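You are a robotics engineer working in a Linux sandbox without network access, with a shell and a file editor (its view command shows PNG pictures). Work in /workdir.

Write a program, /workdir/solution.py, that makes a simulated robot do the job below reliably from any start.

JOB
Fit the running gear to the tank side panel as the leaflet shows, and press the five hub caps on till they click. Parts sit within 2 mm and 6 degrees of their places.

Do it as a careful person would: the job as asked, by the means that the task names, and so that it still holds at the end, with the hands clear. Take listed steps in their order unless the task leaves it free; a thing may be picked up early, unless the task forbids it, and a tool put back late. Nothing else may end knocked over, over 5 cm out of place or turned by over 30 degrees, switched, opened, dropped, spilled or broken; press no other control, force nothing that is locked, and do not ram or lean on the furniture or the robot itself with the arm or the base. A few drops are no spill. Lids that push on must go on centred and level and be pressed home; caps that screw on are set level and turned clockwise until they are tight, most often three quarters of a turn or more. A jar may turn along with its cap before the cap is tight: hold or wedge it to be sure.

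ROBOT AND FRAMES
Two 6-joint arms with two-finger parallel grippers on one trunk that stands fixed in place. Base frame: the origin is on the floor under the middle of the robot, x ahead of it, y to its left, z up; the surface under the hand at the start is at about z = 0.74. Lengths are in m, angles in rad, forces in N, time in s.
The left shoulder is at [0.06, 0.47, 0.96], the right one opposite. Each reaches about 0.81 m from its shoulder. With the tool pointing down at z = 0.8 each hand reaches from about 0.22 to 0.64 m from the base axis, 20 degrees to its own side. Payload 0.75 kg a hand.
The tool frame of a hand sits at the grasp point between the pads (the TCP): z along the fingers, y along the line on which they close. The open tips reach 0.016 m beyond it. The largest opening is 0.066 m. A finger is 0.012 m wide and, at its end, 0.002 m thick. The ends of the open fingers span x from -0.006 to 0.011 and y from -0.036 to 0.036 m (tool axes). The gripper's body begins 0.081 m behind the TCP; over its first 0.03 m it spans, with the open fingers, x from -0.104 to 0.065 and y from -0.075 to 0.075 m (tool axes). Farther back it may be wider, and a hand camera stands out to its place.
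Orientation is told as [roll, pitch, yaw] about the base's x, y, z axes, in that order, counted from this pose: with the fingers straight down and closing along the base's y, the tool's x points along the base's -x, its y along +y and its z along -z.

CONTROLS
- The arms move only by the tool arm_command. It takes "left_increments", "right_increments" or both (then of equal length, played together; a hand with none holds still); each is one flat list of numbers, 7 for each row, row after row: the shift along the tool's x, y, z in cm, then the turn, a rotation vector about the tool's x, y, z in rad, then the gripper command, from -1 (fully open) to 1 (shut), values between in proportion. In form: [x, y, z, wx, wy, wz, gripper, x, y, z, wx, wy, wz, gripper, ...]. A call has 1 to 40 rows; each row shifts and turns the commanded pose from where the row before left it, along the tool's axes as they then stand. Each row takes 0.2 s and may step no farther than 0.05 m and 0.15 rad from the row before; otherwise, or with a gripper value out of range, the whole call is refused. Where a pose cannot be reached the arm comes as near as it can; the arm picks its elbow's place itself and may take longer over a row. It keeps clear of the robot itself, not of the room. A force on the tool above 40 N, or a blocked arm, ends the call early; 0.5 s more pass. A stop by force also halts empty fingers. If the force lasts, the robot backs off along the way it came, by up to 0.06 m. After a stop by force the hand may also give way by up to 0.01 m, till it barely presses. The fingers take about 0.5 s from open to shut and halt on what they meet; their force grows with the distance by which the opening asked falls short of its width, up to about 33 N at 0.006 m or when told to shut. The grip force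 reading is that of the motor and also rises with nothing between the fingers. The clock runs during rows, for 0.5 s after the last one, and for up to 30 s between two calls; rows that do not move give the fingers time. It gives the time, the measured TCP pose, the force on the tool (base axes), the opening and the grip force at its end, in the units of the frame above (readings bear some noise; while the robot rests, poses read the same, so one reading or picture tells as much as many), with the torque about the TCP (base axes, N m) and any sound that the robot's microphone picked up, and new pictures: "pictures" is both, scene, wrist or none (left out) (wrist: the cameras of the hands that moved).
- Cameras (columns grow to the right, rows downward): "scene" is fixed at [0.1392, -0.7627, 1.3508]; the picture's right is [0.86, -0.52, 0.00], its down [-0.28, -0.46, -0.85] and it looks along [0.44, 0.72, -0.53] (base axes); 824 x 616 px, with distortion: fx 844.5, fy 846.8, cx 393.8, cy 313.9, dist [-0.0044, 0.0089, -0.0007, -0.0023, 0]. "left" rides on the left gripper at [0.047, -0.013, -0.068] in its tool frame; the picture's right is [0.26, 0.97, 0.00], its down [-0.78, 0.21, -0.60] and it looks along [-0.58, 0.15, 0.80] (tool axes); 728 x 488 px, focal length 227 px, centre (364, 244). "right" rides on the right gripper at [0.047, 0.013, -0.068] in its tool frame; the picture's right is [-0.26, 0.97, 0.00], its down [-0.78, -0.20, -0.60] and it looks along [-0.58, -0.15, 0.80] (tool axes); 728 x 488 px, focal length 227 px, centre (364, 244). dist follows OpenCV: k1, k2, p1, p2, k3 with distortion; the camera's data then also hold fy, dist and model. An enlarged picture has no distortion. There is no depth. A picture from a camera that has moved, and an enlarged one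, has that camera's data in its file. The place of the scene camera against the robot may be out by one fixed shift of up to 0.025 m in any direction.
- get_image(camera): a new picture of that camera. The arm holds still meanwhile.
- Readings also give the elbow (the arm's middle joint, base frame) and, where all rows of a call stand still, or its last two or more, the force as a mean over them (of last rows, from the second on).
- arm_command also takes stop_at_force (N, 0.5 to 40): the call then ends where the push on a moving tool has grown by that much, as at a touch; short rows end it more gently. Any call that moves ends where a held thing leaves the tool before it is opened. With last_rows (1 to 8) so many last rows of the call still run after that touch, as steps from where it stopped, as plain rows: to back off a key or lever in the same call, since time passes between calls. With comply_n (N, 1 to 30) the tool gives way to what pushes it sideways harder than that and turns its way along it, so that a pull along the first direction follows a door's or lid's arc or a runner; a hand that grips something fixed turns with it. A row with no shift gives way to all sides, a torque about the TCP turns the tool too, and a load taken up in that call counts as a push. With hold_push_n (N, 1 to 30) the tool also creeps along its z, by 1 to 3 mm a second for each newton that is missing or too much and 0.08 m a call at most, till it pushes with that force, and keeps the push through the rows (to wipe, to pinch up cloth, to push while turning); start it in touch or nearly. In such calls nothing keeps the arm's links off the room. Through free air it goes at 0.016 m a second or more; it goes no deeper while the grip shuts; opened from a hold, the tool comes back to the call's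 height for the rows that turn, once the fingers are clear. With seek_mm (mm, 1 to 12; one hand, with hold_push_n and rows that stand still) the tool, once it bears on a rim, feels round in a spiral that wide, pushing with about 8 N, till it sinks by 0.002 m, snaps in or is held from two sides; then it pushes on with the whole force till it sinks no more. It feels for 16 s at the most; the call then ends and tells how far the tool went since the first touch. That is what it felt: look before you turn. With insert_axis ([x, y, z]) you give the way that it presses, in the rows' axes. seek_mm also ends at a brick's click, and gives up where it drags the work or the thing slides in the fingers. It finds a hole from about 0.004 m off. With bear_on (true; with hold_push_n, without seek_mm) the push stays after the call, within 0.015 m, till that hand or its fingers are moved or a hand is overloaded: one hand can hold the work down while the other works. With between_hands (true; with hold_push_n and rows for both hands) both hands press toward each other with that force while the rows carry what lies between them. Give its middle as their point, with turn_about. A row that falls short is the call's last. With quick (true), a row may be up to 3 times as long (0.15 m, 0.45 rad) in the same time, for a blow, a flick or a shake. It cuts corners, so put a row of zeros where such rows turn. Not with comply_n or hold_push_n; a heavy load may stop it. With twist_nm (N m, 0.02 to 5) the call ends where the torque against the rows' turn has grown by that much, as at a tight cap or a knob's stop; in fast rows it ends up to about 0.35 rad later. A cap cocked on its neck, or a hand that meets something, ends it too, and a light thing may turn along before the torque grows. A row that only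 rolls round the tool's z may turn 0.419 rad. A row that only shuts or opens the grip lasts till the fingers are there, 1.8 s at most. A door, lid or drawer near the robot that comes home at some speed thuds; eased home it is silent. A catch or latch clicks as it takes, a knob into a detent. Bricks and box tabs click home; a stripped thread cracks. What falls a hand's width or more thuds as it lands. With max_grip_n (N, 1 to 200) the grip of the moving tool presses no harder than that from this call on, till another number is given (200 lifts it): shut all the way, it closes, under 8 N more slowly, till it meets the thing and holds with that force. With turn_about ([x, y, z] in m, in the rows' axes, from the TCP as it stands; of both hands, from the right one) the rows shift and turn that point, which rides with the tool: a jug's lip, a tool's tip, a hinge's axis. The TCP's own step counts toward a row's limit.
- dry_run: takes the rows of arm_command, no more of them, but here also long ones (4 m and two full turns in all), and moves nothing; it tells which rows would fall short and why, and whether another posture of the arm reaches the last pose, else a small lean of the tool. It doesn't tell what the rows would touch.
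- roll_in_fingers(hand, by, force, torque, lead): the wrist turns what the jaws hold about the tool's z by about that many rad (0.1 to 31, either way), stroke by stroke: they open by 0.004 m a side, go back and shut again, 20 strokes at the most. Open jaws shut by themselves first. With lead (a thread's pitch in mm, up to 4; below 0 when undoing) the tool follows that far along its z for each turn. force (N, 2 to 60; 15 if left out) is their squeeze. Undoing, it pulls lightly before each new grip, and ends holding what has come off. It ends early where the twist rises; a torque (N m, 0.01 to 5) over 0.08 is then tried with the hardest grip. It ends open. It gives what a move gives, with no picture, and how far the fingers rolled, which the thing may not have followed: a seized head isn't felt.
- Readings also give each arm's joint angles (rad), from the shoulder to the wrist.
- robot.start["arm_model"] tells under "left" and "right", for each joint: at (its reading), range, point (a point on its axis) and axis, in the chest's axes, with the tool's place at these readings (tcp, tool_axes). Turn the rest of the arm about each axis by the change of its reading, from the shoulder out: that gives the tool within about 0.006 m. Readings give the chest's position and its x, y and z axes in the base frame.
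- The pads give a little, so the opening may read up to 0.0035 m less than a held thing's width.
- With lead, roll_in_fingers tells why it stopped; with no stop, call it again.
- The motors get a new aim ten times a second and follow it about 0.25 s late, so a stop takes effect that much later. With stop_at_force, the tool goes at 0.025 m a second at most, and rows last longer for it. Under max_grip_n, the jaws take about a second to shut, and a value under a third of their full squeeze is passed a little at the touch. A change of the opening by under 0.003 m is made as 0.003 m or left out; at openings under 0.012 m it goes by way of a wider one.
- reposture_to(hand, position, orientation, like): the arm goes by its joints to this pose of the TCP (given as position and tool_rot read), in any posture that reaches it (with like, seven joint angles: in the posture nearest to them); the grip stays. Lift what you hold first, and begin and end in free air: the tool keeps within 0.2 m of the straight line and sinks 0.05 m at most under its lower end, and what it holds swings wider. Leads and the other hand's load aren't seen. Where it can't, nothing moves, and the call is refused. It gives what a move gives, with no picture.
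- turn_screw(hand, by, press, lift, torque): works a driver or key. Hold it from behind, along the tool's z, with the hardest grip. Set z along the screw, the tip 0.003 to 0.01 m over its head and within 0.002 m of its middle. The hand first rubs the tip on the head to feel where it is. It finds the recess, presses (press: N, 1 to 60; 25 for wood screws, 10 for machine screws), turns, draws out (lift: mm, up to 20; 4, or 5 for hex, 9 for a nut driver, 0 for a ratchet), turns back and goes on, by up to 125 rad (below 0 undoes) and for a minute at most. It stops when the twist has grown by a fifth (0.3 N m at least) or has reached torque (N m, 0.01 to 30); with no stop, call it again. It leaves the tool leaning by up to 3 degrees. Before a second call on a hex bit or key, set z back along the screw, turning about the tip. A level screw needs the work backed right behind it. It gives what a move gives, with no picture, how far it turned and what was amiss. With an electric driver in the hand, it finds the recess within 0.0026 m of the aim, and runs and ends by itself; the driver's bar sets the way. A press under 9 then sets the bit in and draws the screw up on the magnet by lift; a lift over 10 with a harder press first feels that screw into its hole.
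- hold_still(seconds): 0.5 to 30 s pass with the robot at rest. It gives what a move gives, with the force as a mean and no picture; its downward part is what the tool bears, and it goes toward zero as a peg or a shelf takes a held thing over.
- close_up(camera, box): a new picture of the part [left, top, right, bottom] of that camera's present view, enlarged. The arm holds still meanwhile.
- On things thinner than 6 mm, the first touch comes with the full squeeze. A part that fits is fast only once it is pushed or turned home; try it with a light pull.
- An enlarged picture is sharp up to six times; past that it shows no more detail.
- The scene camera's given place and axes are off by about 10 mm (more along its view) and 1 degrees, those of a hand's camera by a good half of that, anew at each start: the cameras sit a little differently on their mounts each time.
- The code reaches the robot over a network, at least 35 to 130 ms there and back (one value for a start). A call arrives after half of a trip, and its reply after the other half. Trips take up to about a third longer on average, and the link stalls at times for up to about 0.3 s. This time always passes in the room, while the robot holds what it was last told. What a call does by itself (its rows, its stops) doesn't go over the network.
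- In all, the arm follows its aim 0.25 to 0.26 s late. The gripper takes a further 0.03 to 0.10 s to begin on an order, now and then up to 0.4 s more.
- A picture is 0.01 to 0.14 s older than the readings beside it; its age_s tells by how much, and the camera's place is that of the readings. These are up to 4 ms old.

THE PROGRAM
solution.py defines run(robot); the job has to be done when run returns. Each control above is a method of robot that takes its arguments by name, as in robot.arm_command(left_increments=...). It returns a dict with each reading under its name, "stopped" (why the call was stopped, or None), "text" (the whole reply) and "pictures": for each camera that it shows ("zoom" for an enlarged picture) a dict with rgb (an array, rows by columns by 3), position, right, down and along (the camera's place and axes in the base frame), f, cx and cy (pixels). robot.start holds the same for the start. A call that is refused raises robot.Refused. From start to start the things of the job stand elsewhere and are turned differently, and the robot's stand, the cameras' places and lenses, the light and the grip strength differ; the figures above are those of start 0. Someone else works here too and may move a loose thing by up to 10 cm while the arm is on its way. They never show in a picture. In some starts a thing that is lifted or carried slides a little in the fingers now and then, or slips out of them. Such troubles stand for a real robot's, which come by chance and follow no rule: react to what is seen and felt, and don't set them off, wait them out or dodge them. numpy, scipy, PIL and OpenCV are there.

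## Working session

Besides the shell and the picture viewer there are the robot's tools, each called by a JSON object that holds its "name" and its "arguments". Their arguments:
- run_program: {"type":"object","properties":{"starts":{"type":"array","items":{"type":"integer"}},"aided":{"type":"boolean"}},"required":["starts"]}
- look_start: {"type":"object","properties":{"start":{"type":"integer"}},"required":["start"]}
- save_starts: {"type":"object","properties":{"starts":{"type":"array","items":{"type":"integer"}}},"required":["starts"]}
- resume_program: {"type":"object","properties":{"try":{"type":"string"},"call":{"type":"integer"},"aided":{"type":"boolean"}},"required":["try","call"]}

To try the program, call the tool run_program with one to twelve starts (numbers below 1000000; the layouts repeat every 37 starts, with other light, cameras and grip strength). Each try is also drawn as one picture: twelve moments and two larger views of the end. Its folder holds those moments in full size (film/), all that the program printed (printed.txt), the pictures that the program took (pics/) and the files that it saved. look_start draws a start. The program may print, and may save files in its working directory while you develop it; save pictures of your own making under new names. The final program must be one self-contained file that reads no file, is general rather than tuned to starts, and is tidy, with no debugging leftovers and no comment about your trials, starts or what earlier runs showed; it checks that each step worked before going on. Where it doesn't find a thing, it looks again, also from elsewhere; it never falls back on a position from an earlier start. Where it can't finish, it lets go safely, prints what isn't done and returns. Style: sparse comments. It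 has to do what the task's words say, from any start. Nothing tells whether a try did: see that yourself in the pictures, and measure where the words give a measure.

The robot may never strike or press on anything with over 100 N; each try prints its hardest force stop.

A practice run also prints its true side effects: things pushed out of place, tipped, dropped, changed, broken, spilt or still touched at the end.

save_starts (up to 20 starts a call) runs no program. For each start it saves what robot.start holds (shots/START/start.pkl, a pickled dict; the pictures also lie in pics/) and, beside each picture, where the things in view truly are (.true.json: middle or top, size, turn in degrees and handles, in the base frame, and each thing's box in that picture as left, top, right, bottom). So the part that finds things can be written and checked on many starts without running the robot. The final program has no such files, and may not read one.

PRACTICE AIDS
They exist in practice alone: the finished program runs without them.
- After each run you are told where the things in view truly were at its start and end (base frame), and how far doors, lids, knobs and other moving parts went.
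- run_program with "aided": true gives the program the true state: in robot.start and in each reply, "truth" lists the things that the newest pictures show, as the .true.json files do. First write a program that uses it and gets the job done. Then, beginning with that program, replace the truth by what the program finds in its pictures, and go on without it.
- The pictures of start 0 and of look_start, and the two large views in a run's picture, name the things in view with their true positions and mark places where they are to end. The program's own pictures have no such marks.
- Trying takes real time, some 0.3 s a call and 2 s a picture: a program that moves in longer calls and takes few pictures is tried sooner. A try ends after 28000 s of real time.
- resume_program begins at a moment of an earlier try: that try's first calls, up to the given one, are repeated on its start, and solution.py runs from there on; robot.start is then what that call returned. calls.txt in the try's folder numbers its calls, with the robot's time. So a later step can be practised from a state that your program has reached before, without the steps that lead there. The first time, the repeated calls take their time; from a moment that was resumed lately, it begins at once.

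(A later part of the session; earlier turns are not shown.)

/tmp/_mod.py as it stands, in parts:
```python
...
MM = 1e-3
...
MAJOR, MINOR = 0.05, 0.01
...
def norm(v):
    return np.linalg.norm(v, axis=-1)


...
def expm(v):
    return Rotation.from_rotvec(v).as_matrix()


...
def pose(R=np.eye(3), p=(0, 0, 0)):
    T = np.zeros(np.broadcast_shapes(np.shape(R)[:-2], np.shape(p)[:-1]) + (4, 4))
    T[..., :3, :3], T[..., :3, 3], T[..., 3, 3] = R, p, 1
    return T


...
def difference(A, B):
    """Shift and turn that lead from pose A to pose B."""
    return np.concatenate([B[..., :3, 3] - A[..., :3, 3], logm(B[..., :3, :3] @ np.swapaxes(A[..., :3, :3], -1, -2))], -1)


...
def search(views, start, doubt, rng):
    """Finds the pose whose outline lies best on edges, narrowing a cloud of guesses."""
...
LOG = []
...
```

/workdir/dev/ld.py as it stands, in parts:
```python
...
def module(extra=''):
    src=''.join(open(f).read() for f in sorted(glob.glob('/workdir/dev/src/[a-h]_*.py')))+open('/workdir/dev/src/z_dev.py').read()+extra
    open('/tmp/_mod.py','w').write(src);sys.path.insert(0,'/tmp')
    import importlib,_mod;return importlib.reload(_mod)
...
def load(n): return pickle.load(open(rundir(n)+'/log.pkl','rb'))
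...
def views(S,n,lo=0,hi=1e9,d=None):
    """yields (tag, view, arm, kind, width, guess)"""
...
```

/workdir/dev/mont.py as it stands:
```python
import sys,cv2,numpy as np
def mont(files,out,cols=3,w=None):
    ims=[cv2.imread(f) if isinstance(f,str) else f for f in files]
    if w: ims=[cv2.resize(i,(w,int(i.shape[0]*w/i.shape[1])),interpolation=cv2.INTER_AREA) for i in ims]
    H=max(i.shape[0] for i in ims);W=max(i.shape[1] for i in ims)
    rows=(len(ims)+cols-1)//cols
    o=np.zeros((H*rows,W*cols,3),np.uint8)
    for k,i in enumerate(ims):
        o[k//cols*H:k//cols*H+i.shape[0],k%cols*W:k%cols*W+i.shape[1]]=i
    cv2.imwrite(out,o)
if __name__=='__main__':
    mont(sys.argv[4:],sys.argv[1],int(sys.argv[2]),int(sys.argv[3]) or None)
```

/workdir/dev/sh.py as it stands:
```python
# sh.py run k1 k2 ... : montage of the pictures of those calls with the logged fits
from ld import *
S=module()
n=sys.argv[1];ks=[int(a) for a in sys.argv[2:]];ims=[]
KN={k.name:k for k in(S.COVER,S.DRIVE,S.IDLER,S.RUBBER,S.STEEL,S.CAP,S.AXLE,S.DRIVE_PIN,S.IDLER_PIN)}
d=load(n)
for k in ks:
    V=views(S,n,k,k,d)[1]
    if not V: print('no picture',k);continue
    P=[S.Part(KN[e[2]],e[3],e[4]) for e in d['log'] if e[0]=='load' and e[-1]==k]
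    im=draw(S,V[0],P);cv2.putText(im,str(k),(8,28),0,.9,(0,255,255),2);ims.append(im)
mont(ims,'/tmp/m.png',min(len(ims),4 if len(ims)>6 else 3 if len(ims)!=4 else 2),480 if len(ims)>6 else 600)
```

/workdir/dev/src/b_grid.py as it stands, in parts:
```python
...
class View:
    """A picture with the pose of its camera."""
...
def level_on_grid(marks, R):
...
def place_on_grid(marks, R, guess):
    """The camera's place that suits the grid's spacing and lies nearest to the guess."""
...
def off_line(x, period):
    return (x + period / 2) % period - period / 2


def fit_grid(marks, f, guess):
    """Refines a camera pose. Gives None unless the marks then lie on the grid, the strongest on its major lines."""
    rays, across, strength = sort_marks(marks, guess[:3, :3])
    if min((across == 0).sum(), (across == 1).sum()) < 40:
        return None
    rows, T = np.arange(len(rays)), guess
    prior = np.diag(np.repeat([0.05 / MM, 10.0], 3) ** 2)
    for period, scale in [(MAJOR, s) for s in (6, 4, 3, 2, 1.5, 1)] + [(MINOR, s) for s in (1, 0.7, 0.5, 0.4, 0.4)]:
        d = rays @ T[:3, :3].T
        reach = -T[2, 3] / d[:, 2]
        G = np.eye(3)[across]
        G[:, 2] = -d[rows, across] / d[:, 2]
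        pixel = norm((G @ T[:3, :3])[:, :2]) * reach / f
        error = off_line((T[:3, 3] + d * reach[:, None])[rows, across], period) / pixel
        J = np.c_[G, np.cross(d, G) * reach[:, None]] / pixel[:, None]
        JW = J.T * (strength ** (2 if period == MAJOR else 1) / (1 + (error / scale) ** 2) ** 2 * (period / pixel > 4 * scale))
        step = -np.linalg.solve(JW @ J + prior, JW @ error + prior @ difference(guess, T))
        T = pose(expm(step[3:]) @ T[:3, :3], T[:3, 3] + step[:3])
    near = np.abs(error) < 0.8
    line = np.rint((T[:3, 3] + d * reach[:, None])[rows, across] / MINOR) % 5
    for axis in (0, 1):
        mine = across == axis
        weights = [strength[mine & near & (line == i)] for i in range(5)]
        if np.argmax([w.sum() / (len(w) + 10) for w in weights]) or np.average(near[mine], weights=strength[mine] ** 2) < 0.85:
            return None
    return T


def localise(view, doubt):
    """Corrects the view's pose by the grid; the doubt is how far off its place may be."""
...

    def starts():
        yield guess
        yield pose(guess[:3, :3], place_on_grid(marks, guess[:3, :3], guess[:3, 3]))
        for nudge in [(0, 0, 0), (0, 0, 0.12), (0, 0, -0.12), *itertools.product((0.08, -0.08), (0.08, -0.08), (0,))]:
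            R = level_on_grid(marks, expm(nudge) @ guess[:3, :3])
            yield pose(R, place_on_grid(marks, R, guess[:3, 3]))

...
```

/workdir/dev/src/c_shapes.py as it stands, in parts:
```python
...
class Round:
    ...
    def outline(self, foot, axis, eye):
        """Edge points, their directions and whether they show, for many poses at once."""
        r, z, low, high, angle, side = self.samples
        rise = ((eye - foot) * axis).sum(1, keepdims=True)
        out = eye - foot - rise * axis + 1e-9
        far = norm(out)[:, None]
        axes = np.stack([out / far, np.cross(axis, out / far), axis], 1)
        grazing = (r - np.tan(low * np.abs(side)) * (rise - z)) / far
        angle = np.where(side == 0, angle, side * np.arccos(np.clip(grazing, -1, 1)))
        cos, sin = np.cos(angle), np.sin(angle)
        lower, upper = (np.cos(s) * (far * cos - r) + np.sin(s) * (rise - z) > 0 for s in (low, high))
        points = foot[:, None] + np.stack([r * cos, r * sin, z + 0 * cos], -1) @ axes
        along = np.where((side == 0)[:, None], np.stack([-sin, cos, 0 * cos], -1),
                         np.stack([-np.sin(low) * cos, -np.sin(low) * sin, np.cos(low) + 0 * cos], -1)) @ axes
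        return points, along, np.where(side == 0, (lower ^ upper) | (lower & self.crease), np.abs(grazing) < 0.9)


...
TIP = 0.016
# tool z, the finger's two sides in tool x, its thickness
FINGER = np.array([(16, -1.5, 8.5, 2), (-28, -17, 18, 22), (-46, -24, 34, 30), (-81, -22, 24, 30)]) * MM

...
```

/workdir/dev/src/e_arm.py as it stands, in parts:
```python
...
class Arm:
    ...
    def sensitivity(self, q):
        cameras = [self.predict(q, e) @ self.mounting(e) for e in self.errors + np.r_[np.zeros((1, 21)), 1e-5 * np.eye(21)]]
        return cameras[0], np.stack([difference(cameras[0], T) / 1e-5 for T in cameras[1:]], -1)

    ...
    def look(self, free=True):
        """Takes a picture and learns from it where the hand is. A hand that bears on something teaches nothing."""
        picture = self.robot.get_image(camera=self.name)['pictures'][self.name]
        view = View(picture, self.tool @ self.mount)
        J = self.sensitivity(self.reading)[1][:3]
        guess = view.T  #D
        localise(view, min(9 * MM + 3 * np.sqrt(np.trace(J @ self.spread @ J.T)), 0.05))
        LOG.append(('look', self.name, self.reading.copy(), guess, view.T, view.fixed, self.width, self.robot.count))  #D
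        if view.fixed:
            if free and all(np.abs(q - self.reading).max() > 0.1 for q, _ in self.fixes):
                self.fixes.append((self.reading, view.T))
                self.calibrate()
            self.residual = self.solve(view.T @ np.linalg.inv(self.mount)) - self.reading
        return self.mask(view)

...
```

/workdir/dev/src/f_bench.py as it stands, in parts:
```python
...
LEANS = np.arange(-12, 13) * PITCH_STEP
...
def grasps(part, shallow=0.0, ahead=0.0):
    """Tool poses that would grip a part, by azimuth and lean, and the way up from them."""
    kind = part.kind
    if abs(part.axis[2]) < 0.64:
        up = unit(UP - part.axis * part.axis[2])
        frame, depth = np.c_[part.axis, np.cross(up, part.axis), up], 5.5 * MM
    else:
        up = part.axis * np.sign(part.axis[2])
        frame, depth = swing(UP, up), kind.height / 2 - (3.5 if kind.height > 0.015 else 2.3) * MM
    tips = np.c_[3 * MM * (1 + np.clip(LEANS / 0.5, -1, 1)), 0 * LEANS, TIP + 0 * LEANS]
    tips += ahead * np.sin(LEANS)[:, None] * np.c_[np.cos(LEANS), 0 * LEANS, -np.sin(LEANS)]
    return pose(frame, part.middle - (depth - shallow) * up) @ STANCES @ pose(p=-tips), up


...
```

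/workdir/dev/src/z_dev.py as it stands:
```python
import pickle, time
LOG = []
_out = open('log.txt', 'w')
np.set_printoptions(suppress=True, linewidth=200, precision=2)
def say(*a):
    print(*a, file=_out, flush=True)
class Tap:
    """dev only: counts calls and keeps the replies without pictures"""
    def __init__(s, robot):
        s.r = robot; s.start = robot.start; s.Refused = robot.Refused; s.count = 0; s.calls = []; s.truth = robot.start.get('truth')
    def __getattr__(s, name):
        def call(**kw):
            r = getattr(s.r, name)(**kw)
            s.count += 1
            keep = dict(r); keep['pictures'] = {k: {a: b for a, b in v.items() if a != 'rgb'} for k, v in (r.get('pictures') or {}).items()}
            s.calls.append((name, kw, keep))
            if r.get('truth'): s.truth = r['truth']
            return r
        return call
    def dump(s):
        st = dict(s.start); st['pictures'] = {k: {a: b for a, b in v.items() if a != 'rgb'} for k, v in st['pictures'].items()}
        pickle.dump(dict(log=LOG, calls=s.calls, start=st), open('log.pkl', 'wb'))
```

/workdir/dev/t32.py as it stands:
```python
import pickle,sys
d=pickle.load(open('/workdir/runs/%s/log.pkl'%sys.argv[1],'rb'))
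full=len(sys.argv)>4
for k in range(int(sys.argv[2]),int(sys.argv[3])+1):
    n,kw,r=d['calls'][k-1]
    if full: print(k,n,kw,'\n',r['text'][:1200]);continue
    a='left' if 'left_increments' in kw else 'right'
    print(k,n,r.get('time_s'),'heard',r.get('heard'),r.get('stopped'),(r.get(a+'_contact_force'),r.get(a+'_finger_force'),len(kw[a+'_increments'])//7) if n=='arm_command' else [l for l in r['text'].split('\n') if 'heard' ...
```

{"name": "resume_program", "arguments": {"try": "016_start83", "call": 285, "aided": true}}

```text
start 83: the program ran to its end; ended at 523 s after 14 calls; force stops 0; side effects: gear wheel is still touched; picture: runs/019_start83/film.png
truly, at the start (base frame, m): rubber-tyred road wheel middle [0.497, -0.456, 0.758], turned -97.0 degrees; steel-rimmed road wheel middle [0.431, 0.159, 0.759], turned -51.0 degrees; steel-rimmed road wheel middle [0.5, -0.288, 0.759], turned 10.0 degrees; steel-rimmed road wheel middle [0.495, 0.252, 0.759], turned -47.0 degrees; rubber-tyred road wheel middle [0.681, 0.252, 0.759], turned 88.0 degrees; final drive cover middle [0.546, 0.334, 0.753], turned 167.0 degrees; drive wheel middle [0.418, -0.229, 0.758], turned 144.0 degrees; small idler wheel middle [0.663, -0.283, 0.758], turned 42.0 degrees; hub cap middle [0.522, -0.114, 0.754], turned 135.0 degrees; hub cap middle [0.407, -0.034, 0.754], turned -22.0 degrees; hub cap middle [0.546, 0.04, 0.754], turned -59.0 degrees; hub cap middle [0.674, -0.121, 0.754], turned -159.0 degrees; hub cap middle [0.522, -0.015, 0.754], turned -60.0 degrees; wheels project board middle [0.535, -0.05, 0.746], turned -90.0 degrees; tank side panel middle [0.607, -0.05, 0.766], turned -90.0 degrees
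truly, at the end (base frame, m): rubber-tyred road wheel middle [0.497, -0.457, 0.758], turned -97.0 degrees; steel-rimmed road wheel middle [0.431, 0.159, 0.759], turned -51.0 degrees; steel-rimmed road wheel middle [0.5, -0.288, 0.759], turned 10.0 degrees; steel-rimmed road wheel middle [0.495, 0.252, 0.759], turned -47.0 degrees; rubber-tyred road wheel middle [0.592, 0.074, 0.796], turned 108.0 degrees; final drive cover middle [0.615, 0.118, 0.757], turned 106.0 degrees; drive wheel middle [0.615, 0.118, 0.772], turned -167.0 degrees; small idler wheel middle [0.615, -0.218, 0.769], turned 45.0 degrees; hub cap middle [0.522, -0.114, 0.754], turned 135.0 degrees; hub cap middle [0.407, -0.034, 0.754], turned -22.0 degrees; hub cap middle [0.546, 0.04, 0.754], turned -59.0 degrees; hub cap middle [0.674, -0.121, 0.754], turned -159.0 degrees; hub cap middle [0.522, -0.015, 0.754], turned -60.0 degrees; tank side panel middle [0.607, -0.05, 0.766], turned -90.0 degrees; wheels project board middle [0.535, -0.05, 0.746], turned -90.0 degrees; wheels leaflet middle [0.85, -0.011, 0.873], turned -84.0 degrees
face 11 mm/s [-3.3, 0.8, 5.0] 0.0506 None None [([0.594, 0.07, 0.796], 1), ([0.607, -0.05, 0.766], 0)]
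face 17 mm/s [-4.1, 4.1, 2.9] 0.0506 None None [([0.594, 0.071, 0.796], 0), ([0.607, -0.05, 0.766], 0)]
face 21 mm/s [-1.2, 2.4, 2.7] 0.0506 None None [([0.594, 0.071, 0.797], 1), ([0.607, -0.05, 0.766], 0)]
face 28 mm/s [-2.0, 1.1, 2.8] 0.0506 None None [([0.594, 0.071, 0.798], 1), ([0.607, -0.05, 0.766], 0)]
face 42 mm/s [0.7, -0.3, 3.0] 0.0506 None None [([0.594, 0.071, 0.797], 1), ([0.607, -0.05, 0.766], 0)]
face 85 mm/s [-12.4, 10.3, 4.6] 0.0506 None None [([0.594, 0.071, 0.796], 0), ([0.607, -0.05, 0.766], 0)]
```

```bash
cd /workdir; cat > solution.py <<'E'
import numpy as np
def show(tag, r):
    print(tag, r['left_contact_force'], r['left_width'], r.get('heard'), r['stopped'], [(t['centre'], t['tilt']) for t in r['truth'] if 'rubber' in t['name'] and t['centre'][1] > -.3 or 'panel' in t['name']])
def run(robot):
    down = np.array([0.699, 0.013, 1.168]); down /= np.linalg.norm(down)
    def go(d, y=0, n=1):
        return robot.arm_command(left_increments=[*((down * d + [0, y, 0]) / 10 / n), 0, 0, 0, 1.0] * n + [0] * 6 + [1.0])
    go(-25, 0, 3); go(0, 9, 2)
    for n in (16, 10, 7, 5, 4, 3, 2, 1):
        r = go(40, 0, n); show('face %.0f mm/s' % (200 / n), r)
        if r['stopped']: return
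        go(-40, 0, 3)
E
```

```text
(no output)
```

{"name": "resume_program", "arguments": {"try": "016_start83", "call": 285, "aided": true}}

```text
start 83: the program ran to its end; ended at 532 s after 18 calls; force stops 0; side effects: gear wheel is still touched; picture: runs/020_start83/film.png
truly, at the start (base frame, m): rubber-tyred road wheel middle [0.497, -0.456, 0.758], turned -97.0 degrees; steel-rimmed road wheel middle [0.431, 0.159, 0.759], turned -51.0 degrees; steel-rimmed road wheel middle [0.5, -0.288, 0.759], turned 10.0 degrees; steel-rimmed road wheel middle [0.495, 0.252, 0.759], turned -47.0 degrees; rubber-tyred road wheel middle [0.681, 0.252, 0.759], turned 88.0 degrees; final drive cover middle [0.546, 0.334, 0.753], turned 167.0 degrees; drive wheel middle [0.418, -0.229, 0.758], turned 144.0 degrees; small idler wheel middle [0.663, -0.283, 0.758], turned 42.0 degrees; hub cap middle [0.522, -0.114, 0.754], turned 135.0 degrees; hub cap middle [0.407, -0.034, 0.754], turned -22.0 degrees; hub cap middle [0.546, 0.04, 0.754], turned -59.0 degrees; hub cap middle [0.674, -0.121, 0.754], turned -159.0 degrees; hub cap middle [0.522, -0.015, 0.754], turned -60.0 degrees; wheels project board middle [0.535, -0.05, 0.746], turned -90.0 degrees; tank side panel middle [0.607, -0.05, 0.766], turned -90.0 degrees
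truly, at the end (base frame, m): rubber-tyred road wheel middle [0.497, -0.457, 0.758], turned -97.0 degrees; steel-rimmed road wheel middle [0.431, 0.159, 0.759], turned -51.0 degrees; steel-rimmed road wheel middle [0.5, -0.288, 0.759], turned 10.0 degrees; steel-rimmed road wheel middle [0.495, 0.252, 0.759], turned -47.0 degrees; rubber-tyred road wheel middle [0.59, 0.077, 0.803], turned 108.0 degrees; final drive cover middle [0.616, 0.117, 0.757], turned 106.0 degrees; drive wheel middle [0.616, 0.117, 0.772], turned -167.0 degrees; small idler wheel middle [0.615, -0.219, 0.769], turned 45.0 degrees; hub cap middle [0.522, -0.114, 0.754], turned 135.0 degrees; hub cap middle [0.407, -0.034, 0.754], turned -22.0 degrees; hub cap middle [0.546, 0.04, 0.754], turned -59.0 degrees; hub cap middle [0.674, -0.121, 0.754], turned -159.0 degrees; hub cap middle [0.522, -0.015, 0.754], turned -60.0 degrees; tank side panel middle [0.608, -0.05, 0.766], turned -90.0 degrees; wheels project board middle [0.535, -0.05, 0.746], turned -90.0 degrees; wheels leaflet middle [0.85, -0.011, 0.873], turned -84.0 degrees
face 12 mm/s [-3.7, 0.7, 10.9] 0.0506 None None [([0.597, 0.072, 0.796], 1), ([0.608, -0.051, 0.766], 0)]
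face 20 mm/s [2.3, -1.9, 7.9] 0.0506 None None [([0.597, 0.072, 0.796], 2), ([0.608, -0.051, 0.766], 0)]
face 29 mm/s [1.3, -0.6, 7.5] 0.0506 None None [([0.595, 0.072, 0.796], 1), ([0.608, -0.051, 0.766], 0)]
face 40 mm/s [-1.8, 0.2, 8.1] 0.0506 None None [([0.596, 0.072, 0.796], 1), ([0.608, -0.05, 0.766], 0)]
face 50 mm/s [-7.5, 7.0, 9.7] 0.0506 None None [([0.596, 0.072, 0.796], 1), ([0.608, -0.051, 0.766], 0)]
face 67 mm/s [-1.6, 0.3, 8.9] 0.0506 None None [([0.597, 0.072, 0.796], 2), ([0.608, -0.051, 0.766], 0)]
face 100 mm/s [-4.7, 2.3, 8.2] 0.0506 None None [([0.597, 0.071, 0.796], 1), ([0.608, -0.051, 0.766], 0)]
face 200 mm/s [-9.4, 8.2, 12.0] 0.0506 None None [([0.598, 0.071, 0.796], 1), ([0.608, -0.051, 0.766], 0)]
```

```bash
cd /workdir/dev; cat > t34.py <<'E'
import glob,re,sys,numpy as np
np.set_printoptions(precision=2,suppress=True,linewidth=170)
def vec(s): return np.array([float(x) for x in s.split()])
rows=[];caps=[];seat=[];nover=[]
for r in sorted(sum([glob.glob('/workdir/runs/%s_*'%a) for a in sys.argv[1:]],[])):
    n=int(r.split('start')[-1]);L=open(r+'/log.txt').read().split('\n')
    for l in L:
        if n in(81,82,83,76) and re.search('SETBACK the (cap|part does|part has left)',l): break
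        m=re.match(r'mount (\w+).*\[(.*?)\] cost.*\[(.*)\]',l)
        if m: kind=m.group(1);q=vec(m.group(3));first=True;c=0
        m=re.match(r'  over \[(.*)\]',l)
        if m: over=vec(m.group(1));c+=1
        m=re.match(r'  (in|press 6) \[(.*?)\]',l)
        if m:
            v=vec(m.group(2));R=np.array([[np.cos(q[0]),np.sin(q[0])],[-np.sin(q[0]),np.cos(q[0])]])
            (rows if m.group(1)=='in' else caps).append(np.r_[R@over[:2],over[2],R@v[:2],v[2],np.sign(q[0]),q[2],kind in('final','drive','idler')]);nover.append(c)
        m=re.match(r'  SEATED (\w+).*\[(.*?)\] tilt (\S+) (\S+)',l)
        if m: seat.append((m.group(1),vec(m.group(2)),float(m.group(3)),float(m.group(4))))
for name,A,lim in(('wheels',np.array(rows),-8),('caps',np.array(caps),3)):
    bad=A[:,5]>lim;print(name,len(A),'bad',bad.sum());d=A[:,3:5]-A[:,:2]
    print(' over mean',A[:,:3].mean(0),'sd',A[:,:3].std(0),' shift mean',d.mean(0),'sd',d.std(0),'in',A[~bad,3:6].mean(0),A[~bad,3:6].std(0));print(A[bad])
print('overs',np.bincount(nover))
for k in set(s[0] for s in seat):
    A=np.array([np.r_[s[1],s[2],s[3]] for s in seat if s[0]==k]);print(k,len(A),A.mean(0),A.std(0),A.min(0),A.max(0))
E
python3 t34.py 014 016
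```

```text
wheels 108 bad 15
 over mean [-0.08 -0.06  2.95] sd [0.43 0.46 1.67]  shift mean [0.23 0.03] sd [0.81 0.55] in [ -0.09  -0.04 -11.71] [0.54 0.3  1.19]
[[ 0.48  0.02 -0.34  2.51  0.06 -1.21 -1.    0.84  0.  ]
 [ 0.23 -0.62  5.91  1.01 -0.16 -6.65 -1.    0.52  0.  ]
 [-0.49 -0.09  1.33  1.7  -0.44 -3.13  1.    0.71  1.  ]
 [ 0.28  0.53  5.51  1.74 -0.13 -2.89  1.    0.79  1.  ]
 [-0.22  0.36  5.39  1.57  0.36 -2.41 -1.    1.16  1.  ]
 [ 0.71 -0.09  5.46  2.07  0.19 -2.4  -1.    0.76  1.  ]
 [ 0.17  0.57  3.07  1.48  0.04 -6.52 -1.    0.81  0.  ]
 [ 0.48  0.77  1.3   1.   -0.01 -2.37 -1.    0.73  1.  ]
 [ 0.94 -0.54  3.18  1.61 -0.12 -1.72 -1.    1.    1.  ]
 [ 0.18  0.34  2.69  1.12  0.33 -2.55 -1.    1.2   1.  ]
 [ 0.54 -0.55  0.98  2.51 -0.14 -1.75 -1.    0.91  1.  ]
 [ 0.27 -0.6   2.92  0.76  0.06 -6.63  1.    0.8   0.  ]
 [ 0.01  0.54  1.82  0.77  0.05 -6.49 -1.    0.54  0.  ]
 [-0.13 -0.59  4.81  1.15 -0.26 -6.42 -1.    0.76  0.  ]
 [ 0.74  0.15  1.41  3.06  0.16 -1.35 -1.    0.75  0.  ]]
caps 60 bad 11
 over mean [-0.07 -0.    3.09] sd [0.45 0.46 1.92]  shift mean [0.25 0.05] sd [0.78 0.52] in [0.02 0.02 1.19] [0.47 0.28 0.44]
[[ 0.38  0.28  5.41  0.23  0.33  4.07 -1.    0.72  0.  ]
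 [-0.29  0.24  2.56  2.42  0.41  5.27  1.    0.98  0.  ]
 [-0.19 -0.27  5.81  0.34  0.05  4.18  1.    0.98  0.  ]
 [ 0.35  0.72  2.36  1.06  0.68  4.96  1.    0.97  0.  ]
 [-0.11 -0.47  4.58  1.42  0.18  4.71  1.    0.72  0.  ]
 [ 0.06 -0.87  3.39  1.03 -0.39  4.17 -1.    0.8   0.  ]
 [ 0.17 -0.84  4.19 -0.72 -0.41  4.39 -1.    0.84  0.  ]
 [-0.61 -0.16  0.89  0.27  0.17  4.02 -1.    0.82  0.  ]
 [-0.03  0.85 -0.1   1.    0.75  5.02  1.    0.79  0.  ]
 [-0.2   0.64  4.24  1.09 -0.15  4.63  1.    0.88  0.  ]
 [-0.49  0.37 -1.57  1.01  0.06  4.44  1.    0.62  0.  ]]
overs [ 0  0  0 61 45 24  0 11 16  7  0  1  3]
steel 33 [-0.04 -0.01  0.1   0.46  0.8 ] [0.45 0.38 0.22 0.31 0.05] [-0.87 -0.65 -0.5   0.2   0.72] [0.77 0.77 0.35 1.3  0.89]
rubber 22 [-0.23  0.01  0.18  0.24  0.87] [0.34 0.31 0.16 0.08 0.02] [-0.99 -0.55 -0.35  0.1   0.81] [0.33 0.74 0.4  0.3  0.91]
hub 57 [-0.04 -0.04  0.41  0.78  0.79] [0.39 0.46 0.29 0.35 0.17] [-0.96 -0.69 -0.31  0.2   0.33] [1.08 1.3  1.47 1.7  0.94]
idler 12 [ 0.08 -0.    0.25  0.11  0.85] [0.35 0.32 0.17 0.05 0.02] [-0.26 -0.44 -0.23  0.    0.82] [0.94 0.61 0.44 0.2  0.88]
drive 12 [ 0.08 -0.13  0.21  0.21  0.9 ] [0.48 0.39 0.1  0.1  0.04] [-0.54 -0.73  0.08  0.1   0.85] [0.95 0.36 0.44 0.4  0.96]
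final 14 [ 0.15 -0.21  0.38  0.96  0.83] [0.39 0.38 0.09 0.17 0.03] [-0.35 -0.82  0.23  0.7   0.77] [0.82 0.28 0.59 1.2  0.87]
```

```bash
cd /workdir; L=runs/016_start75/log.txt; m=$(grep -n 'heard pop' $L | head -1 | cut -d: -f1); sed -n "$((m-14)),$((m+6))p" $L | grep -v '^  over' | cut -c1-150; echo; L=runs/016_start77/log.txt; grep -B6 -A1 -E 'in the way|has slid' $L | cut -c1-170; echo;  L=runs/016_start86/log.txt; grep -B3 -A1 -E 'has slid' $L | cut -c1-170;  grep -A12 -m1 'mount hub cap .56.32 62.6' $L | cut -c1-150; echo; grep -B12 -A3 'no longer' runs/016_start78/log.txt | cut -c1-170
```

```text
  load [ 1.6   0.65 14.84] [42.94 -0.65] share 0.70  w 14.8 at [56.59  8.2  45.05] tilt 0.5 # 629
  load [ 1.63  0.66 14.79] [42.98 -0.59] share 0.67  w 14.8 at [54.18  8.78 37.83] tilt 0.4 # 632
  load [ 1.6   0.68 14.84] [42.94 -0.49] share 0.67  w 14.8 at [56.59  8.72 38.13] tilt 0.0 # 635
  load [ 1.71  0.67 14.58] [42.33 -0.52] share 0.66  w 14.8 at [56.54  7.51 32.2 ] tilt 0.9 # 639
  press 6 [ 0.15 -1.09  1.2 ] [-2.1, 0.8, 9.6]
  load [ 1.77  0.6  14.44] [42.44 -0.23] share 0.67  w 14.6 at [56.8   7.68 31.93] tilt 0.8 # 642
  press 10 [ 0.4  -0.93  0.93] [-4.1, 2.2, 13.7]
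  heard snap # 643
  load [ 1.92  0.57 14.25] [42.25 -0.02] share 0.65  w 14.6 at [56.8   7.65 31.13] tilt 0.9 # 645
  press 14 [ 0.41 -0.96  0.13] [-9.2, 6.0, 20.0]
  heard pop # 646
pick hub cap [-47.46 -63.29   6.2 ] [0. 0. 1.] right cost 5.1 pitch 23 skew 0.00 [ 0.78  0.95  1.3   0.1   0.55 -0.13] # 648
  seen [ 0.01  0.5  -0.22] share 0.96 tool off [-5.13  2.23 53.87] # 652
  seen [ 0.19  0.06 -0.16] share 0.88 tool off [-1.48  2.41 19.52] # 655
  seen [ 0.07  0.07 -0.28] share 0.85 tool off [-0.96  1.12  7.29] # 658
  grip [-0.58 -0.21  0.62]
  kept 0.106 0.30

  SEATED steel-rimmed wheel [ 0.23 -0.02  0.09] tilt 0.4 0.84 # 438
pick steel-rimmed wheel [143.78  92.55  11.  ] [0. 0. 1.] left cost 3.1 pitch 32 skew 0.00 [-0.68  1.24  0.75 -0.03  0.6  -0.02] # 438
  seen [-0.04  0.22  0.4 ] share 0.81 tool off [-1.17  0.82 54.83] # 441
  seen [-0.15  0.05  0.47] share 0.81 tool off [-2.14  2.15 15.29] # 444
  seen [-0.08 -0.23  0.46] share 0.76 tool off [ 1.68 -0.87 10.86] # 447
  grip [ 2.67 -1.36  4.93]
SETBACK something is in the way of the fingers [0.14 0.09 0.01]
    steel- (0,) 0.218 0.91 tilt 1
examined steel-rimmed wheel [143.75  92.51  10.76] [ 0.01 -0.01  1.  ] 0.91 # 455
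pick steel-rimmed wheel [143.75  92.51  11.  ] [0. 0. 1.] left cost 4.4 pitch 36 skew 0.00 [-0.79  1.28  0.7   0.53  0.7  -1.  ] # 455
  seen [-0.45  0.31 -0.24] share 0.76 tool off [-0.26 -1.55 53.75] # 458
  seen [-2.41  1.91 -2.11] share 0.40 tool off [-11.53  -0.1   20.32] # 461
  seen [-2.12  0.78 -2.96] share 0.46 tool off [-6.81  0.03  6.28] # 464
  grip [-6.29 -1.06 -1.31]
SETBACK something is in the way of the fingers [0.14 0.09 0.01]
    steel- (0,) 0.217 0.92 tilt 1
--
  SEATED steel-rimmed wheel [ 0.77 -0.49 -0.23] tilt 1.2 0.80 # 517
pick hub cap [131.55  23.27   6.2 ] [0. 0. 1.] right cost 6.4 pitch 32 skew 0.00 [0.69 1.25 0.72 0.05 0.64 0.08] # 517
  seen [ 0.46  0.06 -0.45] share 0.87 tool off [-1.66 -3.37 54.07] # 521
  seen [-9.47  0.46 -0.78] share 0.75 tool off [-9.8  -2.13 19.84] # 524
  seen [-0.06 -0.08 -0.48] share 0.76 tool off [-5.16 -1.    9.24] # 527
  grip [-5.14 -0.8  -0.23]
SETBACK something is in the way of the fingers [0.12 0.02 0.01]
    hub ca (0, 180, 40, 90) 0.354 0.82 tilt 0
--
  seen [-0.01 -0.02 -0.42] share 0.90 tool off [-1.06  0.49  8.15] # 587
  grip [-2.25 -0.38 -0.51]
  load [ 0.28 -0.13 11.32] [-27.11  -0.08] share 0.86 UNFIXED w 14.7 at [-160.81  -98.45   56.42] tilt 0.2 # 593
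mount hub cap [56.19 62.62 31.  ] cost 4.1 0 [ 0.85  1.14  0.83 -0.11  0.75 -2.71]
  kept 0.132 0.51
  load [-1.48 -0.13 14.26] [-30.72   0.1 ] share 0.81  w 14.7 at [58.07 58.46 54.81] tilt 4.5 # 596
SETBACK the part has slid in the fingers None
mount hub cap [56.19 62.62 31.  ] cost 1.9 0 [ 0.9   1.14  0.83 -0.35  0.77 -2.27]

  over [-1.53  0.06 21.68]
  kept 0.005 0.24
  load [ 3.01 -0.44 13.82] [7.8 0.1] share 0.85  w 50.2 at [ 54.76 117.85  39.5 ] tilt 0.1 # 252
SETBACK the part has slid in the fingers None
mount rubber-tyred wheel [ 56.21 116.7    9.  ] cost 0.6 0 [-0.74  1.16  0.76 -0.06  1.06  0.5 ]
mount hub cap [56.32 62.6  31.  ] cost 4.7 0 [ 1.11  1.23  0.87 -1.19  0.86 -1.36]
  load [ 4.14 -0.04 14.15] [-52.32   0.63] share 0.73  w 14.4 at [54.9  64.01 55.87] tilt 0.9 # 565
  over [-1.43  1.41 18.87]
  load [ 4.16 -0.02 14.1 ] [-52.23   0.83] share 0.74  w 14.4 at [57.14 64.06 47.93] tilt 0.8 # 568
  over [ 0.82  1.45 10.93]
  kept 0.152 0.53
  load [ 4.46  0.02 14.19] [-50.09   0.92] share 0.76  w 14.4 at [57.27 64.34 42.49] tilt 2.3 # 571
  over [0.94 1.74 5.49]
  load [ 4.45  0.02 14.18] [-50.1    0.89] share 0.78  w 14.4 at [56.66 63.41 39.2 ] tilt 0.1 # 574
  over [0.34 0.81 2.2 ]
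  load [ 4.53  0.06 13.97] [-50.59   0.62] share 0.78  w 14.4 at [55.55 62.76 33.11] tilt 1.0 # 578
  press 6 [-0.77  0.15  2.11] [-0.8, -0.6, 11.2]
  load [ 4.56  0.07 13.94] [-50.63   0.61] share 0.75  w 14.4 at [55.52 62.75 33.05] tilt 2.0 # 581

  over [-1.05  1.27 20.86]
  load [2.93 0.08 7.48] [0.19 0.15] share 0.85  w 51.0 at [  56.89 -111.9    47.49] tilt 0.1 # 280
  over [ 0.24  0.18 10.49]
  load [2.93 0.09 7.48] [0.18 0.13] share 0.83  w 51.0 at [  56.41 -112.27   42.17] tilt 0.3 # 283
  over [-0.24 -0.18  5.17]
  load [2.93 0.1  7.48] [0.17 0.09] share 0.85  w 51.0 at [  57.   -111.8    25.02] tilt 0.3 # 286
  in [  0.34   0.29 -11.98]
  SEATED rubber-tyred wheel [ 0.1  -0.07  0.29] tilt 0.3 0.89 # 291
pick steel-rimmed wheel [-177.82 -512.18   18.65] [-0.99 -0.   -0.11] right cost 8.2 pitch -104 skew -0.00 [-0.39  0.38  2.31 -0.07  0.57 -0.28] # 291
  seen [-2.15  0.09 -0.7 ] share 0.74 tool off [-3.46 -0.69 53.09] # 294
  seen [-1.87  0.02 -0.23] share 0.75 tool off [-2.81 -0.37 19.91] # 297
  seen [ 0.53 -0.42 -1.11] share 0.12 tool off [0.17 0.92 9.15] # 300
SETBACK the part is no longer there [-0.18 -0.51  0.02]
    steel- (0,) 0.205 0.85 tilt 2
examined steel-rimmed wheel [ -33.93 -445.51    3.92] [ 0.01 -0.03  1.  ] 0.85 # 310
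pick steel-rimmed wheel [ -33.93 -445.51    3.  ] [0. 0. 1.] right cost 1.2 pitch 0 skew 0.00 [-0.08  0.62  1.93  0.02  0.59 -0.04] # 310
```

```bash
cd /workdir/dev; python3 t32.py 016_start75 636 648 | grep arm_; python3 t32.py 016_start75 646 646 f | head -1; grep 'SEATED hub' ../runs/016_start75/log.txt; cat > t35.py <<'E'
from ld import *
S=module()
A=[]
for r in sorted(sum([glob.glob('/workdir/runs/%s_*'%a) for a in sys.argv[1:]],[])):
    d=pickle.load(open(r+'/log.pkl','rb'));n=int(r.split('start')[-1])
    for e in d['log']:
        if e[0]=='look' and 45<e[-1]<1000:
            dd=S.difference(e[3],e[4]);A.append(np.r_[n,e[-1],e[5],dd[:3]*1e3,np.degrees(S.norm(dd[3:]))])
A=np.array(A);F=A[A[:,2]>0];h=np.abs(F[:,3:5]).max(1)
print(len(A),len(F),np.histogram(h,[0,1,2,3,4,5,6,7,8,9,11,50])[0],np.histogram(np.abs(F[:,5]),[0,1,2,3,4,5,6,7,8,9,11,50])[0],np.histogram(F[:,6],[0,.5,1,1.5,2,3,5])[0])
print(F[h>4.5])
E
python3 t35.py 014 016;  python3 sh.py 016_start78 294 293 297 300
```

```text
636 arm_command 738.3 heard None None ([-9.1, 5.9, 6.3], 22.3, 2)
637 arm_command 739.5 heard None None ([-2.1, 0.8, 9.6], 22.3, 3)
640 arm_command 740.9 heard None None ([-4.1, 2.2, 13.7], 21.8, 3)
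643 arm_command 742.3 heard snap None ([-9.2, 6.0, 20.0], 22.2, 3)
646 arm_command 743.5 heard pop None ([6.5, -4.4, 4.7], 22.2, 2)
647 arm_command 745.1 heard None None ([0.5, -1.1, 0.1], 0.0, 3)
648 arm_command 746.3 heard None None ([8.3, -6.7, -4.7], 0.1, 3)
646 arm_command {'left_increments': [-3.28144298879115, 0.454907017548839, -1.7976163834182546, -0.01674418787194141, -0.07766474057774932, -0.022593327035536664, 1.0, 1.1102230246251565e-14, 0.0, 0.0, 2.5029341929394257e-18, -5.0644912933732494e-17, -8.63759457251703e-18, 1.0]} 
  SEATED hub cap [-0.67  1.06 -0.06] tilt 1.1 0.33 # 748
  SEATED hub cap [ 0.04 -0.51  0.65] tilt 0.3 0.73 # 751
  SEATED hub cap [ 0.22 -0.69  0.38] tilt 1.0 0.86 # 754
  SEATED hub cap [ 0.13 -0.6   1.47] tilt 0.5 0.80 # 757
  SEATED hub cap [ 0.23 -0.54  0.52] tilt 0.8 0.91 # 761
  SEATED hub cap [ 0.07 -0.08  0.2 ] tilt 1.2 0.87 # 764
3397 3304 [2761  467   66    3    1    0    0    0    0    5    1] [2918  348   31    6    1    0    0    0    0    0    0] [3222   78    3    1    0    0]
[[ 77.   460.     1.    -9.96  -0.07  -0.42   0.29]
 [ 77.   469.     1.     9.86  -1.11   1.36   0.86]
 [ 77.   523.     1.   -10.51   0.15  -0.38   0.44]
 [ 77.   532.     1.    11.15  -0.55   1.7    0.98]
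 [ 83.   249.     1.    -9.63   0.23  -0.13   0.17]
 [ 83.   252.     1.     9.23   0.15   2.2    1.12]]
```

View /tmp/m.png

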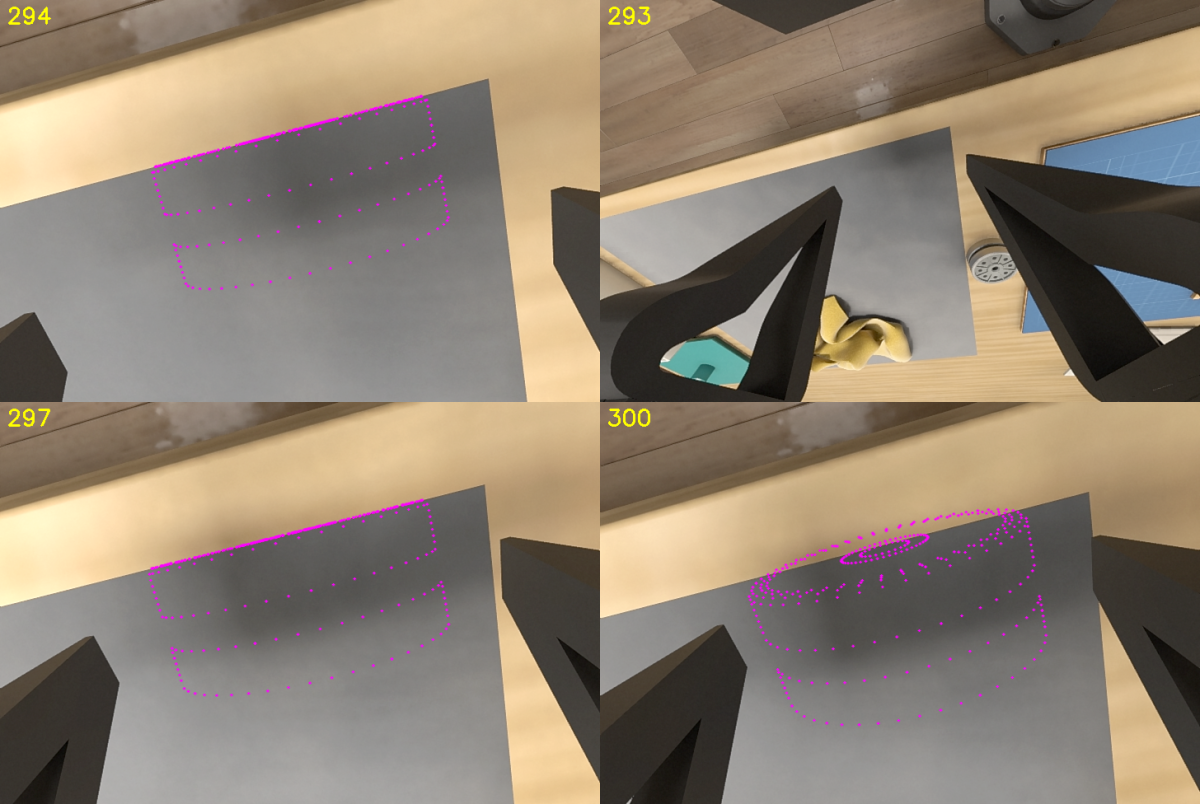

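```bash
cd /workdir; for s in runs/016_start*; do echo $s $(grep -c 'left the tool' $s/log.txt) $(grep -c 'left the fingers' $s/log.txt) $(grep -c 'has slid' $s/log.txt) $(grep 'heard' $s/log.txt | awk '{print $2}' | sort | uniq -c | tr '\n' ' '); done; grep -B5 -A3 'left the tool' runs/016_start8[12]/log.txt | cut -c20-200 | head -50; python3 - <<'E'
import re,glob,numpy as np
for f in sorted(glob.glob('/workdir/runs/016_start*/log.txt')):
    last=None;out=[]
    for l in open(f):
        if l.startswith('pick'): last=None
        m=re.match(r'  load \[(.*?)\] \[(.*?)\].*# (\d+)',l)
        if m:
            v=np.array(m.group(1).split(),float);p=float(m.group(2).split()[0])
            if last is not None and int(m.group(3))<900 and (np.linalg.norm(v-last[0])>1.2): out.append((int(m.group(3)),np.round(v-last[0],1).tolist(),round(p-last[1])))
            last=v,p
    print(f[-15:-8],out[:6])
E
```

```text
runs/016_start75 0 0 0 1 pop 5 snap
runs/016_start76 0 0 0 5 snap
runs/016_start77 0 0 1 5 snap
runs/016_start78 0 0 0 5 snap
runs/016_start79 0 0 0 5 snap
runs/016_start80 0 0 0 5 snap
runs/016_start81 0 0 1 1 pop 1 snap
runs/016_start82 0 0 0 1 pop 1 snap
runs/016_start83 1 1 2 1 crash
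runs/016_start84 0 0 0 5 snap
runs/016_start85 0 0 0 5 snap
runs/016_start86 0 0 1 5 snap
start75 []
start76 [(326, [1.1, 0.1, 1.9], 3), (394, [-1.1, -0.1, -1.2], 22)]
start77 [(596, [-1.8, 0.0, 2.9], -4)]
start78 [(595, [-1.1, -0.0, -0.8], 24), (612, [-0.1, -0.0, -1.6], 9)]
start79 [(536, [0.7, -0.2, 2.0], -2), (573, [0.6, 0.0, -1.4], 2)]
start80 [(356, [-0.2, 0.0, 3.7], 2)]
start81 []
start82 [(782, [-0.5, -0.0, -1.1], 0)]
start83 []
start84 []
start85 []
start86 [(252, [1.2, -0.0, 6.4], -1), (700, [-1.5, -0.3, 1.8], -3)]
```

```bash
cd /workdir/dev/src; cat > ../sub.py <<'E'
def sub(f,a,b):
    f='/workdir/dev/src/'+f;s=open(f).read();assert s.count(a)==1,(f,a,s.count(a));open(f,'w').write(s.replace(a,b))
def between(f,a,b,new):
    """replaces from the start of a up to (not including) b; b None = end of file"""
    f='/workdir/dev/src/'+f;s=open(f).read();assert s.count(a)==1,(f,a,s.count(a));i=s.index(a);j=len(s) if b is None else s.index(b,i+1);open(f,'w').write(s[:i]+new+s[j:])
E
cd ..; python3 - <<'E'
from sub import *
# grid
sub('b_grid.py','''def fit_grid(marks, f, guess):
    """Refines a camera pose. Gives None unless the marks then lie on the grid, the strongest on its major lines."""
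''','''def fit_grid(marks, f, guess, sure=False):
    """Refines a camera pose; gives None unless the marks then lie on the grid.

    The strongest marks have to lie on its major lines, unless the guess is sure to be nearer than half a small square.
    """
''')
sub('b_grid.py','''    for period, scale in [(MAJOR, s) for s in (6, 4, 3, 2, 1.5, 1)] + [(MINOR, s) for s in (1, 0.7, 0.5, 0.4, 0.4)]:
''','''    coarse = [(MINOR if sure else MAJOR, scale) for scale in (6, 4, 3, 2, 1.5, 1)]
    for period, scale in coarse + [(MINOR, scale) for scale in (1, 0.7, 0.5, 0.4, 0.4)]:
''')
sub('b_grid.py','''        if np.argmax([w.sum() / (len(w) + 10) for w in weights]) or np.average(near[mine], weights=strength[mine] ** 2) < 0.85:
''','''        astray = not sure and np.argmax([w.sum() / (len(w) + 10) for w in weights])
        if astray or np.average(near[mine], weights=strength[mine] ** 2) < 0.85:
''')
between('b_grid.py','    def starts():',None,'''    def attempts():
        yield fit_grid(marks, view.f, guess)
        if doubt < MINOR:
            yield fit_grid(marks, view.f, guess, sure=True)
        yield fit_grid(marks, view.f, pose(guess[:3, :3], place_on_grid(marks, guess[:3, :3], guess[:3, 3])))
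        for nudge in [(0, 0, 0), (0, 0, 0.12), (0, 0, -0.12), *itertools.product((0.08, -0.08), (0.08, -0.08), (0,))]:
            R = level_on_grid(marks, expm(nudge) @ guess[:3, :3])
            yield fit_grid(marks, view.f, pose(R, place_on_grid(marks, R, guess[:3, 3])))

    for T in attempts():
        if T is None:
            continue
        T[:2, 3] = guess[:2, 3] + off_line(T[:2, 3] - guess[:2, 3], MAJOR)
        if norm(T[:3, 3] - guess[:3, 3]) < doubt and norm(difference(guess, T)[3:]) < 0.02 + 6 * doubt:
            view.T, view.fixed = T, True
            return
''')
sub('e_arm.py','''        view = View(picture, self.tool @ self.mount)
        J = self.sensitivity(self.reading)[1][:3]
        guess = view.T  #D
        localise(view, min(9 * MM + 3 * np.sqrt(np.trace(J @ self.spread @ J.T)), 0.05))
''','''        expected, J = self.sensitivity(self.reading)
        doubt = min(4 * MM + 3 * np.sqrt(np.trace(J[:3] @ self.spread @ J[:3].T)), 0.05)
        if norm(difference(expected, self.tool @ self.mount)[:3]) > doubt:
            self.residual = np.zeros(6)
        view = View(picture, self.tool @ self.mount)
        guess = view.T  #D
        localise(view, doubt)
        LOG.append(('doubt', doubt, expected))  #D
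''')
# edge-on faces
sub('c_shapes.py','''        lower, upper = (np.cos(s) * (far * cos - r) + np.sin(s) * (rise - z) > 0 for s in (low, high))
''','''        lower, upper = (np.cos(s) * (far * cos - r) + np.sin(s) * (rise - z) for s in (low, high))
        shown = (lower * upper < 0) | (self.crease & (lower > 0.15 * np.hypot(far, rise)))
''')
sub('c_shapes.py','(lower ^ upper) | (lower & self.crease), np.abs','shown, np.abs')
sub('c_shapes.py','FINGER = np.array([(16, -1.5, 8.5, 2)','FINGER = np.array([(16, -4.5, 8.5, 2)')
sub('f_bench.py','tips = np.c_[3 * MM * (1 + np.clip(LEANS / 0.5, -1, 1)), 0 * LEANS, TIP + 0 * LEANS]','tips = np.c_[np.interp(LEANS, (-0.5, 0, 0.5), (-2, 3, 6)) * MM, 0 * LEANS, TIP + 0 * LEANS]')
E
cat > t36.py <<'E'
from ld import *
import time
S=module()
for run in sys.argv[1:]:
    d=load(run);ks=[e[-1] for e in d['log'] if e[0]=='look' and 45<e[-1]<900 and (not e[5] or np.abs(S.difference(e[3],e[4])[:2]).max()>.0045)]
    out=[]
    for k in ks[:14]:
        v=views(S,run,k,k,d)[1][0];v.T=v.guess.copy();was=v.fixed;v.fixed=False;S.localise(v,.0065)
        out.append('%d%s:%s'%(k,'*'*was,np.round(S.difference(v.guess,v.T)[:3]*1e3,1) if v.fixed else '-'))
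    print(run,' '.join(out))
E
python3 t36.py 016_start77 016_start83 016_start86 016_start75 016_start79
```

```text
016_start77 75:- 202:- 240:- 242:- 244:- 443:- 446:- 449:- 457:- 460*:[ 0.  -0.1 -0.4] 463:- 466:- 469*:[-0.1 -1.1  1.4] 523*:[-0.5  0.1 -0.4]
016_start83 249*:[ 0.4  0.2 -0.1] 252*:[-0.8  0.5  2.2] 257:[0.2 0.7 0.8] 269:[-0.4 -0.2  0.6] 810:-
016_start86 113:- 116:- 119:- 122:- 126:[ 2.5  3.2 -0.2] 384:- 387:- 390:- 520:[0.4 0.3 0.3] 523:[-0.3 -0.4 -0. ] 536:[ 0.2 -0.3  0.2]
016_start75 562:[-0.3  0.3  0.9] 574:[ 0.6 -0.5  1.7]
016_start79 263:- 327:- 531:- 554:- 557:- 560:- 592:- 595:-
```

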